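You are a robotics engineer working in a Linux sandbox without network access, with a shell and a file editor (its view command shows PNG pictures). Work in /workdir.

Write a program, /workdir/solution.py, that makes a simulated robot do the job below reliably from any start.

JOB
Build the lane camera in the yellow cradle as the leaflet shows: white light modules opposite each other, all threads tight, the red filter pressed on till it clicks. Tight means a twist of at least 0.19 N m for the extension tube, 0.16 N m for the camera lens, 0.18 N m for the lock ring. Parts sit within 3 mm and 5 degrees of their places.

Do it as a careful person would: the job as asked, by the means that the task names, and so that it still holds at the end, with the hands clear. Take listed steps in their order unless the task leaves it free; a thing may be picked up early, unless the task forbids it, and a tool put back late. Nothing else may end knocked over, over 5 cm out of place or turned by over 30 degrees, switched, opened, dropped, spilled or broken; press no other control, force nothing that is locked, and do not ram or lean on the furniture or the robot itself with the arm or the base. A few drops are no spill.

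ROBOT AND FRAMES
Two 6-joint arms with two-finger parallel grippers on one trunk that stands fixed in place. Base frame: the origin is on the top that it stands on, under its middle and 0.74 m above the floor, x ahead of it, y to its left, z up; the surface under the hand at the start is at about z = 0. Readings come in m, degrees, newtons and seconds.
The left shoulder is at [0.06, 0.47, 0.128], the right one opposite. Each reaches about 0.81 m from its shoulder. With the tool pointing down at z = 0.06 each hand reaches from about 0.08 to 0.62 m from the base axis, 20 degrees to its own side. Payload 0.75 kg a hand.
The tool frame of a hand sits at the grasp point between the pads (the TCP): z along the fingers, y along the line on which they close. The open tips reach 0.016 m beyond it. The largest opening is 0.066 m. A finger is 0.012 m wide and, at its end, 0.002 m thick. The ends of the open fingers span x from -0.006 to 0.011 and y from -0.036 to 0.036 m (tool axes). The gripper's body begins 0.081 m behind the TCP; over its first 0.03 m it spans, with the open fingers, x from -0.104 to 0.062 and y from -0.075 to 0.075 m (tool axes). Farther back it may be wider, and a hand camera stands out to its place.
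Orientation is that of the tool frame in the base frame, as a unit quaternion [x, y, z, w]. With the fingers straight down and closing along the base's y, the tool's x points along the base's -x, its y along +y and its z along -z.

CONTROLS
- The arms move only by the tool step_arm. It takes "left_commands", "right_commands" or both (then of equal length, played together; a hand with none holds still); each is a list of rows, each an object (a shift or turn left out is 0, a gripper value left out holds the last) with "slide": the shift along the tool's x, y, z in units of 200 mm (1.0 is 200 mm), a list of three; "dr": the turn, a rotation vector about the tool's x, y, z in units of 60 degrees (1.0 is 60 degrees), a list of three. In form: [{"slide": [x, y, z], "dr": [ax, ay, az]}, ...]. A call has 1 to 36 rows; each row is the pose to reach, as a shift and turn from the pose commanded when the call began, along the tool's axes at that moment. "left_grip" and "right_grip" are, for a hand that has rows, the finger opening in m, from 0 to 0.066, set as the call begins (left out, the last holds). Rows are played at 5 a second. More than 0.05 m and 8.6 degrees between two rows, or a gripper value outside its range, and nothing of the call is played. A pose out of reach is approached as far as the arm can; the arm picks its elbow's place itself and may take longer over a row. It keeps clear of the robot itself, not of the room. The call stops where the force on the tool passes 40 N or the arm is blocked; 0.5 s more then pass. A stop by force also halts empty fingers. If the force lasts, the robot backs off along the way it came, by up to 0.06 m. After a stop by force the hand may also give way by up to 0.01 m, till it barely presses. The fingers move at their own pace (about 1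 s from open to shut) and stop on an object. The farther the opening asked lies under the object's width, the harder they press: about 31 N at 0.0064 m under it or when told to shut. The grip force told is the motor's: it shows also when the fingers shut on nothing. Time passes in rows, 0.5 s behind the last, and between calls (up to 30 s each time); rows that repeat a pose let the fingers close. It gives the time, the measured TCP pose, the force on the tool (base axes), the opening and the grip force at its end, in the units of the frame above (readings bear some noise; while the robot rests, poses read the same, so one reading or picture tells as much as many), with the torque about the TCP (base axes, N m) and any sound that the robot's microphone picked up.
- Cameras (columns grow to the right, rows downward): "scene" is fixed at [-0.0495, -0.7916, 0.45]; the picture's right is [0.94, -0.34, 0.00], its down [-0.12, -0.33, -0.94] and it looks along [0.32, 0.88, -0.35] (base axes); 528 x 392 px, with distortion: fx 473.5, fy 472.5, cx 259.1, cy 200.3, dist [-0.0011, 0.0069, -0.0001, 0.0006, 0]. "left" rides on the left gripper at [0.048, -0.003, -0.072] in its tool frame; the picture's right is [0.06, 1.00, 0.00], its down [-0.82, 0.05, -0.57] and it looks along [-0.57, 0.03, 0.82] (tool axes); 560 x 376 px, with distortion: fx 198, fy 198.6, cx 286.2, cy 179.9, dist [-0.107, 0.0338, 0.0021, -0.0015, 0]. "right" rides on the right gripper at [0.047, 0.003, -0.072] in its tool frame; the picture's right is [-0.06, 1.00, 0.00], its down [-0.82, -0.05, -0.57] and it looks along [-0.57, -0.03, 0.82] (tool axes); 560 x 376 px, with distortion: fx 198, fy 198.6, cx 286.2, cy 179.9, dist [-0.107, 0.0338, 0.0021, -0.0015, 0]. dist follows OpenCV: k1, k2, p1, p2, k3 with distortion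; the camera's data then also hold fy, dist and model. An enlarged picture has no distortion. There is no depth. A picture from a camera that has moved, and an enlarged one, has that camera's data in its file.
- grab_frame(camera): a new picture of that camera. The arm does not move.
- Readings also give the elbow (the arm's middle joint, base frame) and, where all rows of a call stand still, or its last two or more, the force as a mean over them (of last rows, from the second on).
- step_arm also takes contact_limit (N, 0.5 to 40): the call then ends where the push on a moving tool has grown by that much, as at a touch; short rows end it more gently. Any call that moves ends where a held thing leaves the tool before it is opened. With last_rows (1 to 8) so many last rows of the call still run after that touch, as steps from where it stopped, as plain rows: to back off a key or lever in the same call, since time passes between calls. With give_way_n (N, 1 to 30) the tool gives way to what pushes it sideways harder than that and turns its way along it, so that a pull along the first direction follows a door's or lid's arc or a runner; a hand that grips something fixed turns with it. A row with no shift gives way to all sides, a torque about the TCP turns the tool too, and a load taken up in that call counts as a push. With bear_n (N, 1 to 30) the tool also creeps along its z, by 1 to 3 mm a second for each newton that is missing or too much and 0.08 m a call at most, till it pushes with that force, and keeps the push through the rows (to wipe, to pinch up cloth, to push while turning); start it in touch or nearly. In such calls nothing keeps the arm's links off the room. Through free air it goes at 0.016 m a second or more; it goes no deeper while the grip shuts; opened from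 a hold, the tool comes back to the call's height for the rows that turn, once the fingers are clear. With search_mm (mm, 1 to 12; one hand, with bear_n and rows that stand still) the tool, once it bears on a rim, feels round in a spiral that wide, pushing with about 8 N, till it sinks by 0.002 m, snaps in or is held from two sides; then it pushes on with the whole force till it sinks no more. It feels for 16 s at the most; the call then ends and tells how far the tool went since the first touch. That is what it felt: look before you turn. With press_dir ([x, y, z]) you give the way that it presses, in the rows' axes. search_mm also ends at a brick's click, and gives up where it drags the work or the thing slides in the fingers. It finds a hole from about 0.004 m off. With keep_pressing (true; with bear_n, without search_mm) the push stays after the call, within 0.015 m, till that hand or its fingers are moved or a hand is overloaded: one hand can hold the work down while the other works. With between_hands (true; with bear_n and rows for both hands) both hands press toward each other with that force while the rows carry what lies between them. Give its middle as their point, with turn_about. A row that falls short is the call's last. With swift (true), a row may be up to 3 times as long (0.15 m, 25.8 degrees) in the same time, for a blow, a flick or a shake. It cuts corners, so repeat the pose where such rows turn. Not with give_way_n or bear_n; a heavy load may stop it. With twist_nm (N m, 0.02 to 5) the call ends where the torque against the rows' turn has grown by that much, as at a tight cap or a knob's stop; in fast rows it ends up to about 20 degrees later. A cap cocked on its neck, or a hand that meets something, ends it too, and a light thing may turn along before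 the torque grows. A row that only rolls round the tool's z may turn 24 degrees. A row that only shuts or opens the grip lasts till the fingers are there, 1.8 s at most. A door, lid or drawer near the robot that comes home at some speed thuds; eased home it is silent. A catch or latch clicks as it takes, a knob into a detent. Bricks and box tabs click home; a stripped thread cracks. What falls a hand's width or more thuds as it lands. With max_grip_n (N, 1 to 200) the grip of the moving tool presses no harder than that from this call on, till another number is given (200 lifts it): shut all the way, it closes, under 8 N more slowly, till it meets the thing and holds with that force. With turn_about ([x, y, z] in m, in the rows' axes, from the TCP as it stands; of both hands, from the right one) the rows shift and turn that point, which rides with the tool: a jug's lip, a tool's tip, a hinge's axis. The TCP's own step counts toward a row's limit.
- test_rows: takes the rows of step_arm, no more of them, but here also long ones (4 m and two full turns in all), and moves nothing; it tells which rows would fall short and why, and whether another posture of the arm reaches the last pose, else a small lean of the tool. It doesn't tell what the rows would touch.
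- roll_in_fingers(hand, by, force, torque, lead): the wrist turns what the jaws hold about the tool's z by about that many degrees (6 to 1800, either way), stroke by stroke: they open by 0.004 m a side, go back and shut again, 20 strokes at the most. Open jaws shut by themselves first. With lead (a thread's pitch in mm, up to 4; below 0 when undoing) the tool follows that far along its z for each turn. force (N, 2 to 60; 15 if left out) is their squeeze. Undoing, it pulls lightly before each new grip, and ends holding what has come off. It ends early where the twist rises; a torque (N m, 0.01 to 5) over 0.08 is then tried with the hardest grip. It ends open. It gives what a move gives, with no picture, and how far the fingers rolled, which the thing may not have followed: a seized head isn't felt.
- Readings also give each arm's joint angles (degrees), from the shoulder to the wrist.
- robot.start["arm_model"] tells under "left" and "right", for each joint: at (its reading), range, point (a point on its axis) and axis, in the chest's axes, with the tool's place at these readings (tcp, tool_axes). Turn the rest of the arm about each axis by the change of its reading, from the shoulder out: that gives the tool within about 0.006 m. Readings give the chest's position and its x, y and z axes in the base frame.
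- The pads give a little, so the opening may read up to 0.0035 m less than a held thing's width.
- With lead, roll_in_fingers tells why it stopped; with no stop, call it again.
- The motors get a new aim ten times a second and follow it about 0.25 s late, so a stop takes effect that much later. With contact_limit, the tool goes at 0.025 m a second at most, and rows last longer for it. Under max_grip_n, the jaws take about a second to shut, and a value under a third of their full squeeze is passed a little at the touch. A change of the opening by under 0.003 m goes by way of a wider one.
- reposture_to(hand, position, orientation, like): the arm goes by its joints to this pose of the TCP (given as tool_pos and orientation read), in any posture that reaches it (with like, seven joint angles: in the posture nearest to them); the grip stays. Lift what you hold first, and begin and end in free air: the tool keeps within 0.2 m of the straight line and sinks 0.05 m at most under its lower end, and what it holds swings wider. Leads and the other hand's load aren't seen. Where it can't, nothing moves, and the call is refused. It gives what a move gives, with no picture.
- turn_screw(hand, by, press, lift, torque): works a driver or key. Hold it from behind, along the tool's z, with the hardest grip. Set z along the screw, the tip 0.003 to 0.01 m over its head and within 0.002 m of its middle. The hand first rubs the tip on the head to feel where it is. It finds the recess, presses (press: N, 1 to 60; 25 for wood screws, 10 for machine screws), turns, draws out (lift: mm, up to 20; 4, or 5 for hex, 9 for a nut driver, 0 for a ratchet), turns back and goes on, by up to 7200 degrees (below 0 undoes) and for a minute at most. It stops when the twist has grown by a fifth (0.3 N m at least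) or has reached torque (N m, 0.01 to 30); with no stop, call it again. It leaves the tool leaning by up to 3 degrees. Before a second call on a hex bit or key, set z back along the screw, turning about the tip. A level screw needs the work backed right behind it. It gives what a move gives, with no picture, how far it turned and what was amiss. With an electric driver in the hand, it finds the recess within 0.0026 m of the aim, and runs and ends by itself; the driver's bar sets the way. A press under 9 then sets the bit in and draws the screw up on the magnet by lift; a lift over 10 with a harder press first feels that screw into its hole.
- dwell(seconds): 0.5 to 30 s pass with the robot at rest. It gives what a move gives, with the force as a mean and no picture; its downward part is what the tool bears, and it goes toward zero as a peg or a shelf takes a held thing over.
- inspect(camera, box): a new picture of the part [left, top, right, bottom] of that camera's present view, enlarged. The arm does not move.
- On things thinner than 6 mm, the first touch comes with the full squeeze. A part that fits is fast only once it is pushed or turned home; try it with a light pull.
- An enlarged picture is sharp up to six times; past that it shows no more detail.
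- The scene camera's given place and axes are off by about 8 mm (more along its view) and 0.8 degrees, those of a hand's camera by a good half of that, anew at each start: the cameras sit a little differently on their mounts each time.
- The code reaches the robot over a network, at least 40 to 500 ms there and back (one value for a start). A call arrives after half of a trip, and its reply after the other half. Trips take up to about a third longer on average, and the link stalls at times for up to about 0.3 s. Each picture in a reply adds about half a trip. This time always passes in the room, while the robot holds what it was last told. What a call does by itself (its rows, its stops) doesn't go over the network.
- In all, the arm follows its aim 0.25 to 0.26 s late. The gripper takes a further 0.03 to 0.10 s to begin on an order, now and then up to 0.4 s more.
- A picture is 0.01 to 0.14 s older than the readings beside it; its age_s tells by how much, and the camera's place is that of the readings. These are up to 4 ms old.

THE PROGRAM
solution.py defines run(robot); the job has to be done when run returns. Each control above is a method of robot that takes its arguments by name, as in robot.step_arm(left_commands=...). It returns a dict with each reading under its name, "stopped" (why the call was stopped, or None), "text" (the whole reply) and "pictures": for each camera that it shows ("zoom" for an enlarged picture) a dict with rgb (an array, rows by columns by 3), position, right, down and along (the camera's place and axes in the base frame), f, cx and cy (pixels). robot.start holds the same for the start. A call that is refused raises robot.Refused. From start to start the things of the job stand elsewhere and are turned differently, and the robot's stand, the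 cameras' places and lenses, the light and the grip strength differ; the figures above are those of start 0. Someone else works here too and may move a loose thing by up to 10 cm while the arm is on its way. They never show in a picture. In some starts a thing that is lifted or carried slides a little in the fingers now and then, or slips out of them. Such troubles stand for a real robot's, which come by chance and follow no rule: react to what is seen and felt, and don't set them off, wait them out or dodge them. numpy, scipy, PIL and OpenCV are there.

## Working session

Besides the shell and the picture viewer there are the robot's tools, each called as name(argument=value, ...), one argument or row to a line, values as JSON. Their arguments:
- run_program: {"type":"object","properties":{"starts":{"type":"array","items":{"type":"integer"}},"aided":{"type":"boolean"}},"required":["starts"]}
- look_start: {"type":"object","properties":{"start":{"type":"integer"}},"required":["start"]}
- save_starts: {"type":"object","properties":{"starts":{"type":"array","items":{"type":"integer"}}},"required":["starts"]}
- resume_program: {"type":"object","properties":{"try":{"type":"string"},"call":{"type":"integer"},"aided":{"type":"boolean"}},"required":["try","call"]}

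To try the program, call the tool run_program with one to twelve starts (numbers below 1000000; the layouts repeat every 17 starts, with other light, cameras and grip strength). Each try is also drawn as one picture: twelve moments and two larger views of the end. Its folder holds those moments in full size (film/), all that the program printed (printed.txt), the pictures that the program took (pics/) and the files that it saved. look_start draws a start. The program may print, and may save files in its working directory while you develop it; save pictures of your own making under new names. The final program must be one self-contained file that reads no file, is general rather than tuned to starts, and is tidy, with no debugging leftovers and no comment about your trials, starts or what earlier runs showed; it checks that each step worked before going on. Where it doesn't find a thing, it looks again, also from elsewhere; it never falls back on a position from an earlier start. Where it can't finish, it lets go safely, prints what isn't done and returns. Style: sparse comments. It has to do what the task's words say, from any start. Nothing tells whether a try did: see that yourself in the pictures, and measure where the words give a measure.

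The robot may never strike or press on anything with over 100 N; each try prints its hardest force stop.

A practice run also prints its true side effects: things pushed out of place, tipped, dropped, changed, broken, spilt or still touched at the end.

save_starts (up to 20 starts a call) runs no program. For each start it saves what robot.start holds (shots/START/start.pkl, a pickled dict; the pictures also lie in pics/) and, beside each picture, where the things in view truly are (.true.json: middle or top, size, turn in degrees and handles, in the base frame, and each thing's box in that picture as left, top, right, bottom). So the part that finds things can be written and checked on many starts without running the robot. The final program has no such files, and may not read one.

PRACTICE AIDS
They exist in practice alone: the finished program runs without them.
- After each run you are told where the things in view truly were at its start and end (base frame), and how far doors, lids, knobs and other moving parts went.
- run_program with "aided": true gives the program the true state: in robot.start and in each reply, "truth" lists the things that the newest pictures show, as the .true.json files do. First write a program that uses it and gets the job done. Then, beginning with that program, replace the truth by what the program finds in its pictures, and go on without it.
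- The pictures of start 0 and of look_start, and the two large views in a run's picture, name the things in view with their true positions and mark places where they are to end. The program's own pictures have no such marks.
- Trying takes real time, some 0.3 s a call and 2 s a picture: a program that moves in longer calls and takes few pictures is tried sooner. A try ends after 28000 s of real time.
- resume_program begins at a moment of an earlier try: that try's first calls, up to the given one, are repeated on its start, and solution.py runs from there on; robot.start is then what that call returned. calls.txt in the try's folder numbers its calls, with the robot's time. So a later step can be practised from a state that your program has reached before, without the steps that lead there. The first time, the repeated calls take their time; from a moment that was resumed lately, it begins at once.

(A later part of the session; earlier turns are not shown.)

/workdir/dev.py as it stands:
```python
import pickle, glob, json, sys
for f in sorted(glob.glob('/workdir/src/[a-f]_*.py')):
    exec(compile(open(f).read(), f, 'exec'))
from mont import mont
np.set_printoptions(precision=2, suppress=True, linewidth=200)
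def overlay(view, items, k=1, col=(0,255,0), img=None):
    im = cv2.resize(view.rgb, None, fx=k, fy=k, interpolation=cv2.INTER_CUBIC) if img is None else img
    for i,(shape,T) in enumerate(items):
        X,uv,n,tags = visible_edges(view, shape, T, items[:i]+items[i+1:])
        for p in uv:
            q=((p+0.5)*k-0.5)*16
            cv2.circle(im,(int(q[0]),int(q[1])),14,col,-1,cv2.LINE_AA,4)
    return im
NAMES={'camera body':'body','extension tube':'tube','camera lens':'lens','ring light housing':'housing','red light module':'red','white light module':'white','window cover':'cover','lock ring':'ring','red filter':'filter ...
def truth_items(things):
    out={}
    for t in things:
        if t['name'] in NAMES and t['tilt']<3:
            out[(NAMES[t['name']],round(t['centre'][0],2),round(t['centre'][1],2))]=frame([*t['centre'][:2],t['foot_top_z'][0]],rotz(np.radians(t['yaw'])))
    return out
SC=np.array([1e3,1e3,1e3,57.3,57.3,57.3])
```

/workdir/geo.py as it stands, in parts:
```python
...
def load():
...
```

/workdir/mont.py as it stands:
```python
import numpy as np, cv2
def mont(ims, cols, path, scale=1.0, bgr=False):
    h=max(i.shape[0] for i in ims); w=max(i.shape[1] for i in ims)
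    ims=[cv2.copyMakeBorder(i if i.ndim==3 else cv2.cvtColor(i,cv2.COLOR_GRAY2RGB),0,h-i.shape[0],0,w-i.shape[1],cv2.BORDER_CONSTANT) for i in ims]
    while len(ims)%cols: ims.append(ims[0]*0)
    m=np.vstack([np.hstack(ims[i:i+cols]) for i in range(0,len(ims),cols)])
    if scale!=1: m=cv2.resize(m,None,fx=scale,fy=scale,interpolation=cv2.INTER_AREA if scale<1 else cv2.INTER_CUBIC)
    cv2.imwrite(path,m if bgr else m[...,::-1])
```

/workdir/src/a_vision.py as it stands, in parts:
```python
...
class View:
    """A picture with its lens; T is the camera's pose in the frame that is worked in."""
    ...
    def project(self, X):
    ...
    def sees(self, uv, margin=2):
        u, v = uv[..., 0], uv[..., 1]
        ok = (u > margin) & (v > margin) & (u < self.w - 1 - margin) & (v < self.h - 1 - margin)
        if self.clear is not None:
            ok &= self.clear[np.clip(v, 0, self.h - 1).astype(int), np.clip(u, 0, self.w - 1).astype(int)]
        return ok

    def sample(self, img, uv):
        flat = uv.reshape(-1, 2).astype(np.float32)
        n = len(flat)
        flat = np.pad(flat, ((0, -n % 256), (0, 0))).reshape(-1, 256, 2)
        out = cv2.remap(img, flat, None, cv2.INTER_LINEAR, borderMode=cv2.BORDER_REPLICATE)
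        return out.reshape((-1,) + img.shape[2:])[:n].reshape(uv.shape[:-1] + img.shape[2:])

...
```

```bash
cd /workdir && cat > an9.py <<'EOF'
exec(open('dev.py').read())
def bare(view):
    l=np.log(cv2.GaussianBlur(view.rgb.astype(np.float32),(0,0),0.8)+6)
    c=np.dstack([l[...,0]-l[...,1],l[...,1]-l[...,2],l.mean(2)])
    X=np.array([(x,y,0) for x in np.arange(.08,.45,.005) for y in np.arange(-.4,.4,.005)]); uv=view.project(X)
    S=view.sample(c,uv[view.sees(uv)]); S=S[S[:,2]>np.log(45)]
    m=np.median(S,0)
    return c,m,S
ims=[]
for n in(0,5,11,14):
    f=glob.glob(f'runs/00[567]_start{n}/data.pkl')[0]; st,log=pickle.load(open(f,'rb'))
    pics=[list(l[2]['pictures'].values())[0] for l in log if l[1]!='scene']
    for p in(pics[0],pics[4]):
        v=View(p); c,m,S=bare(v); d=S-m; k=np.hypot(d[:,0],d[:,1])<.12
        print(n,m,d[k].std(0),np.corrcoef(d[k].T)[[0,0,1],[1,2,2]])
        d=c-m
        ims+=[v.rgb,np.clip(np.dstack([d[...,0]*600+128,d[...,1]*400+128,128+d[...,2]*60]),0,255).astype(np.uint8)]
mont(ims,4,'tmp/a.png',0.85)
EOF
python3 an9.py
```

```text
0 [0.18 0.22 5.  ] [0.02 0.03 0.17] [ 0.79 -0.25  0.05]
0 [0.15 0.24 5.  ] [0.02 0.03 0.16] [ 0.79 -0.13  0.08]
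5 [0.18 0.26 4.73] [0.02 0.03 0.16] [ 0.8  -0.19  0.11]
5 [0.13 0.23 4.85] [0.02 0.03 0.16] [ 0.72 -0.16  0.09]
11 [0.16 0.24 5.05] [0.02 0.03 0.17] [ 0.8  -0.22 -0.03]
11 [0.15 0.25 4.95] [0.02 0.03 0.15] [ 0.8  -0.19  0.02]
14 [0.2  0.27 4.95] [0.02 0.03 0.18] [ 0.8  -0.07  0.11]
14 [0.17 0.28 4.93] [0.02 0.03 0.14] [ 0.81 -0.06  0.13]
```

View /workdir/tmp/a.png

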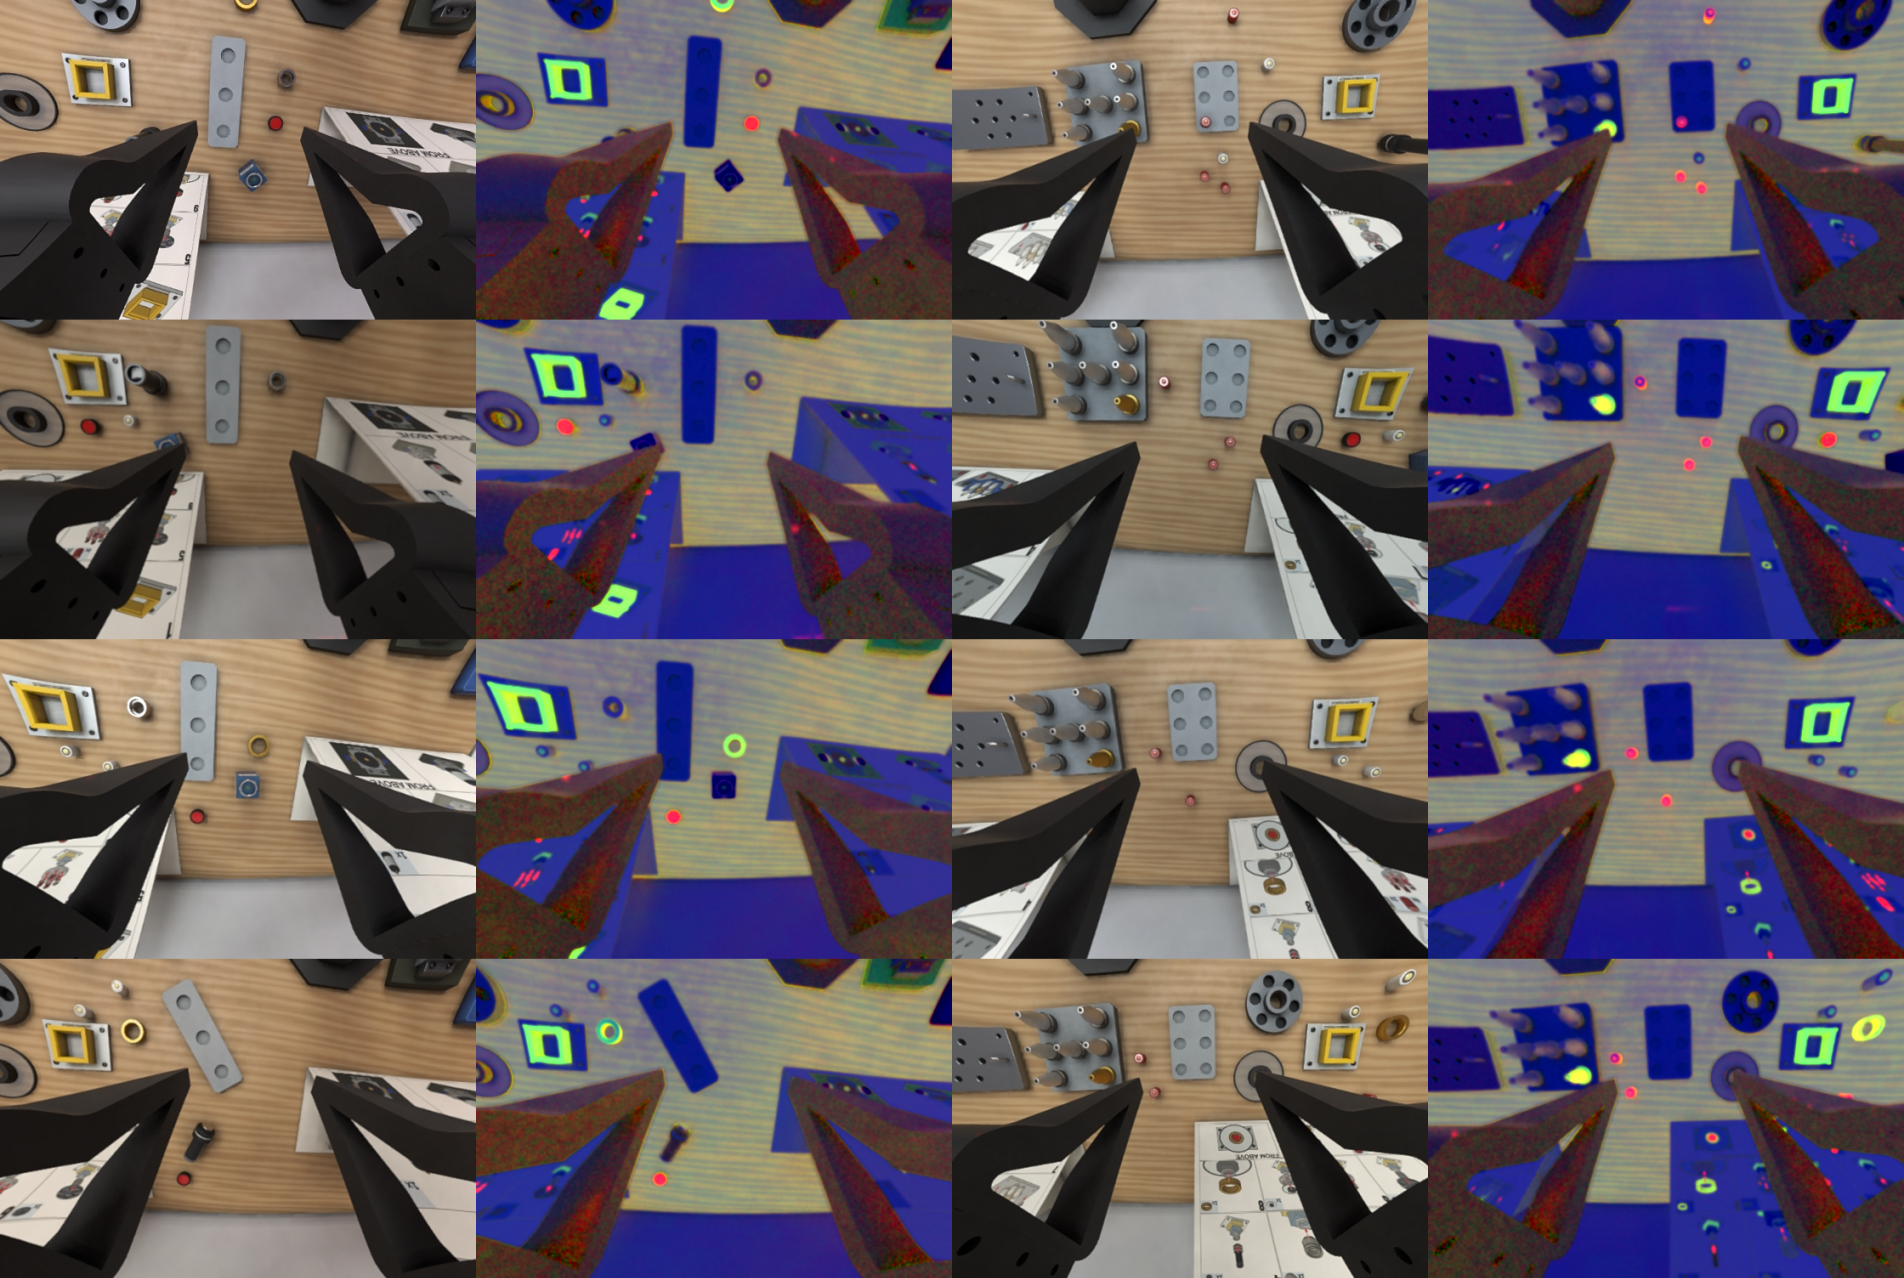

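```bash
cd /workdir && cat > an9.py <<'EOF'
exec(open('dev.py').read())
seen={}
for n in range(17):
    f=glob.glob(f'runs/00[567]_start{n}/data.pkl')[0]; st,log=pickle.load(open(f,'rb')); d={}
    for l in [(0,0,st)]+log:
        for t in l[2].get('truth',[]): d[(t['name'],round(t['centre'][0],2),round(t['centre'][1],2))]=t
    for t in d.values():
        if t['name'] not in seen and t['name'] not in NAMES: seen[t['name']]=1; print(t['name'],t['size'],t['foot_top_z'],t['centre'])
        if t['name'] in NAMES and(t['tilt']>1 or t['foot_top_z'][0]>0.001): print('   ',n,{k:t[k] for k in('name','centre','size','yaw','tilt','foot_top_z')})
    print(n,[(t['name'][:3],t['centre'][:2],t['yaw']) for t in d.values() if 'holder' in t['name'] and t['name'].split()[0] in('module','optics') or t['name']=='leaflet'])
f=glob.glob('runs/005_start0/data.pkl')[0]; st,log=pickle.load(open(f,'rb')); ims=[]
for k,c in((0,(.32,.28)),(4,(.3,-.26))):
    v=View(list(log[k][2]['pictures'].values())[0]); g=np.arange(-.13,.13,.0005); X=np.dstack([*np.meshgrid(g+c[0],g+c[1],indexing='ij'),np.full((len(g),len(g)),.01)])
    im=v.sample(v.rgb,v.project(X)).copy(); im[::40,::4]=255; im[::4,::40]=255; ims.append(im)
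mont(ims,2,'tmp/a.png')
EOF
python3 an9.py
```

```text
    0 {'name': 'red light module', 'centre': [0.349, -0.285, 0.015], 'size': [0.02, 0.02, 0.022], 'yaw': 12.0, 'tilt': 0, 'foot_top_z': [0.004, 0.027]}
leaflet [0.42, 0.193, 0.265] [0.0, 0.265] [0.584, 0.04, 0.133]
module holder [0.088, 0.14, 0.009] [0.0, 0.009] [0.3, -0.26, 0.005]
optics holder [0.064, 0.216, 0.01] [0.0, 0.01] [0.32, 0.28, 0.005]
brass datum pin [0.036, 0.036, 0.07] [0.006, 0.076] [0.354, -0.436, 0.041]
steel nest pin [0.036, 0.036, 0.07] [0.006, 0.076] [0.3, -0.436, 0.041]
0 [('lea', [0.584, 0.04], -91.0), ('mod', [0.3, -0.26], -90.0), ('opt', [0.32, 0.28], -90.0)]
1 [('lea', [0.543, 0.027], -92.0), ('mod', [0.25, -0.26], -90.0), ('opt', [0.27, 0.28], -90.0)]
    2 {'name': 'extension tube', 'centre': [0.251, 0.053, 0.013], 'size': [0.034, 0.034, 0.023], 'yaw': -164.0, 'tilt': 7, 'foot_top_z': [-0.001, 0.027]}
2 [('mod', [0.3, -0.21], -90.0), ('opt', [0.32, 0.33], -90.0), ('lea', [0.59, 0.158], -90.0)]
    3 {'name': 'camera lens', 'centre': [0.242, 0.372, 0.024], 'size': [0.042, 0.042, 0.088], 'yaw': -141.0, 'tilt': 86, 'foot_top_z': [-0.008, 0.055]}
pin holder [0.164, 0.164, 0.018] [0.0, 0.018] [0.25, -0.44, 0.009]
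3 [('lea', [0.521, 0.084], -88.0), ('opt', [0.271, 0.329], -90.0), ('mod', [0.25, -0.21], -90.0)]
4 [('mod', [0.3, -0.21], -90.0), ('opt', [0.32, 0.33], -90.0), ('lea', [0.573, 0.095], -96.0)]
5 [('lea', [0.539, 0.03], -90.0), ('mod', [0.25, -0.26], -90.0), ('opt', [0.27, 0.28], -90.0)]
nest base [0.224, 0.126, 0.047] [0.0, 0.047] [0.31, -0.5, 0.024]
6 [('lea', [0.589, -0.5], -90.0), ('mod', [0.3, -0.01], -90.0)]
filter bowl [0.054, 0.054, 0.094] [0.06, 0.154] [0.09, 0.655, 0.107]
7 [('opt', [0.32, 0.23], -90.0), ('mod', [0.3, -0.31], -90.0), ('lea', [0.596, -0.015], -89.0)]
8 [('mod', [0.3, -0.21], -90.0), ('opt', [0.32, 0.33], -90.0), ('lea', [0.589, 0.08], -90.0)]
9 [('lea', [0.6, -0.001], -89.0), ('opt', [0.32, 0.23], -90.0), ('mod', [0.3, -0.31], -90.0)]
10 [('mod', [0.3, -0.21], -90.0), ('opt', [0.32, 0.33], -90.0), ('lea', [0.589, 0.08], -90.0)]
11 [('mod', [0.3, -0.31], -90.0), ('opt', [0.32, 0.23], -90.0), ('lea', [0.591, -0.03], -88.0)]
12 [('lea', [0.589, 0.058], -93.0), ('mod', [0.3, -0.26], -90.0), ('opt', [0.32, 0.28], -90.0)]
13 [('mod', [0.25, -0.31], -90.0), ('opt', [0.27, 0.23], -90.0), ('lea', [0.55, -0.035], -90.0)]
    14 {'name': 'camera lens', 'centre': [0.495, 0.226, 0.02], 'size': [0.042, 0.042, 0.088], 'yaw': -117.0, 'tilt': 96, 'foot_top_z': [-0.006, 0.045]}
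14 [('opt', [0.283, 0.229], -58.0), ('lea', [0.561, -0.102], -90.0), ('mod', [0.3, -0.31], -90.0)]
    15 {'name': 'camera lens', 'centre': [0.437, 0.197, 0.02], 'size': [0.042, 0.042, 0.088], 'yaw': -116.0, 'tilt': 96, 'foot_top_z': [-0.008, 0.047]}
15 [('mod', [0.3, -0.26], -90.0), ('opt', [0.334, 0.316], -79.0), ('lea', [0.585, 0.066], -87.0)]
    16 {'name': 'camera lens', 'centre': [0.45, 0.313, 0.019], 'size': [0.042, 0.042, 0.088], 'yaw': 102.0, 'tilt': 96, 'foot_top_z': [-0.014, 0.053]}
16 [('mod', [0.3, -0.26], -90.0), ('opt', [0.234, 0.308], -76.0), ('lea', [0.58, 0.093], -90.0)]
```

View /workdir/tmp/a.png

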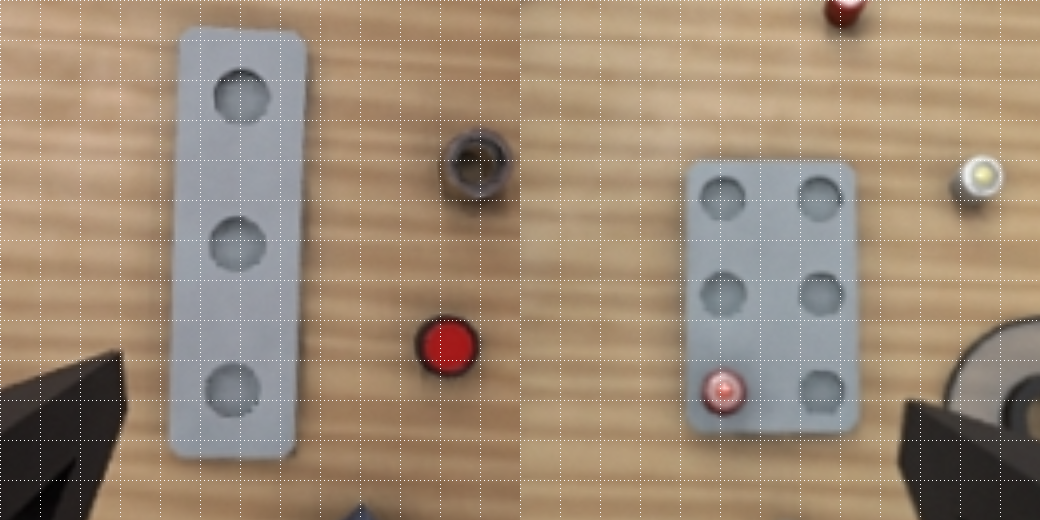

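```bash
cd /workdir && cat > an9.py <<'EOF'
exec(open('dev.py').read())
P=[]
for n in range(17):
    f=glob.glob(f'runs/00[567]_start{n}/data.pkl')[0]; st,log=pickle.load(open(f,'rb')); d={}
    for l in [(0,0,st)]+log:
        for t in l[2].get('truth',[]): d[(t['name'],round(t['centre'][0],2),round(t['centre'][1],2))]=t
    p=[t['centre'][:2] for t in d.values() if t['name'] in NAMES]; P+=p
    print(n,len(p),np.min(p,0),np.max(p,0),st['left_tool_pos'],st['right_tool_pos'])
    if n in(6,3): print([(t['name'],t['centre'][:2]) for t in d.values()])
    if n==6: mont([list(log[k][2]['pictures'].values())[0]['rgb'] for k in(0,1,2,4,6,8)],3,'tmp/a.png')
EOF
python3 an9.py
```

```text
0 13 [ 0.14 -0.29] [0.49 0.4 ] [0.3164, 0.274, 0.3047] [0.3492, -0.0508, 0.217]
1 13 [ 0.09 -0.34] [0.44 0.18] [0.3436, 0.0799, 0.2176] [0.3751, -0.1822, 0.2182]
2 13 [ 0.06 -0.25] [0.57 0.33] [0.3775, 0.3469, 0.2751] [0.3497, -0.0473, 0.2162]
3 13 [ 0.08 -0.22] [0.4  0.37] [0.2909, 0.3765, 0.261] [0.3957, -0.471, 0.2037]
[('camera body', [0.258, 0.193]), ('ring light housing', [0.197, -0.05]), ('white light module', [0.132, -0.221]), ('red light module', [0.403, -0.167]), ('white light module', [0.095, -0.09]), ('red light module', [0.12, 0.057]), ('red light module', [0.375, 0.089]), ('window cover', [0.335, -0.068]), ('extension tube', [0.148, 0.158]), ('camera lens', [0.242, 0.372]), ('red filter', [0.264, 0.262]), ('steel nest pin', [0.304, -0.494]), ('brass datum pin', [0.304, -0.386]), ('steel nest pin', [0.25, -0.494]), ('steel nest pin', [0.25, -0.44]), ('pin holder', [0.25, -0.44]), ('steel nest pin', [0.196, -0.494]), ('lock ring', [0.078, 0.154]), ('leaflet', [0.521, 0.084]), ('red light module', [0.081, 0.056]), ('optics holder', [0.271, 0.329]), ('steel nest pin', [0.25, -0.386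]), ('module holder', [0.25, -0.21]), ('steel nest pin', [0.196, -0.386])]
4 13 [ 0.1  -0.29] [0.57 0.43] [0.3502, 0.2739, 0.2624] [0.341, -0.0879, 0.2169]
5 13 [ 0.03 -0.37] [0.41 0.38] [0.33, 0.1236, 0.2178] [0.3265, -0.1332, 0.2176]
6 13 [ 0.11 -0.12] [0.45 0.46] [0.3481, 0.4702, 0.268] [0.3957, -0.4697, 0.2036]
[('camera body', [0.215, 0.107]), ('ring light housing', [0.112, 0.171]), ('white light module', [0.11, 0.055]), ('red light module', [0.452, 0.024]), ('red light module', [0.122, -0.095]), ('white light module', [0.216, 0.167]), ('red light module', [0.189, -0.123]), ('red light module', [0.268, 0.378]), ('window cover', [0.398, 0.122]), ('extension tube', [0.393, 0.459]), ('camera lens', [0.172, 0.284]), ('lock ring', [0.302, 0.173]), ('red filter', [0.239, 0.226]), ('nest base', [0.31, -0.5]), ('leaflet', [0.589, -0.5]), ('steel nest pin', [0.354, -0.294]), ('steel nest pin', [0.3, -0.294]), ('module holder', [0.3, -0.01]), ('steel nest pin', [0.3, -0.24]), ('steel nest pin', [0.3, -0.186]), ('brass datum pin', [0.354, -0.186]), ('steel nest pin', [0.246, -0.186]), ('steel nest pin', [0.246, -0.294])]
7 13 [ 0.07 -0.34] [0.47 0.32] [0.336, 0.107, 0.2175] [0.363, -0.2041, 0.2183]
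8 13 [ 0.1  -0.29] [0.44 0.41] [0.3195, 0.149, 0.2181] [0.3459, -0.0703, 0.2444]
9 13 [ 0.13 -0.37] [0.51 0.34] [0.2817, 0.2145, 0.308] [0.3515, -0.0328, 0.2166]
10 13 [ 0.08 -0.32] [0.45 0.34] [0.3446, 0.2359, 0.2421] [0.3443, -0.0771, 0.2171]
11 13 [ 0.07 -0.39] [0.51 0.35] [0.3213, 0.1469, 0.2766] [0.322, -0.1437, 0.2178]
12 13 [ 0.08 -0.37] [0.49 0.4 ] [0.3408, 0.0903, 0.2172] [0.3011, -0.1851, 0.2746]
13 13 [ 0.03 -0.35] [0.39 0.35] [0.2736, 0.0914, 0.2743] [0.3755, -0.2565, 0.2436]
14 13 [ 0.08 -0.42] [0.59 0.23] [0.3465, 0.0621, 0.2171] [0.2944, -0.1961, 0.3086]
15 13 [ 0.11 -0.4 ] [0.5 0.2] [0.297, 0.1912, 0.294] [0.2869, -0.0295, 0.2161]
16 13 [ 0.1  -0.37] [0.5  0.31] [0.2872, 0.0216, 0.2166] [0.3517, -0.2239, 0.2184]
```

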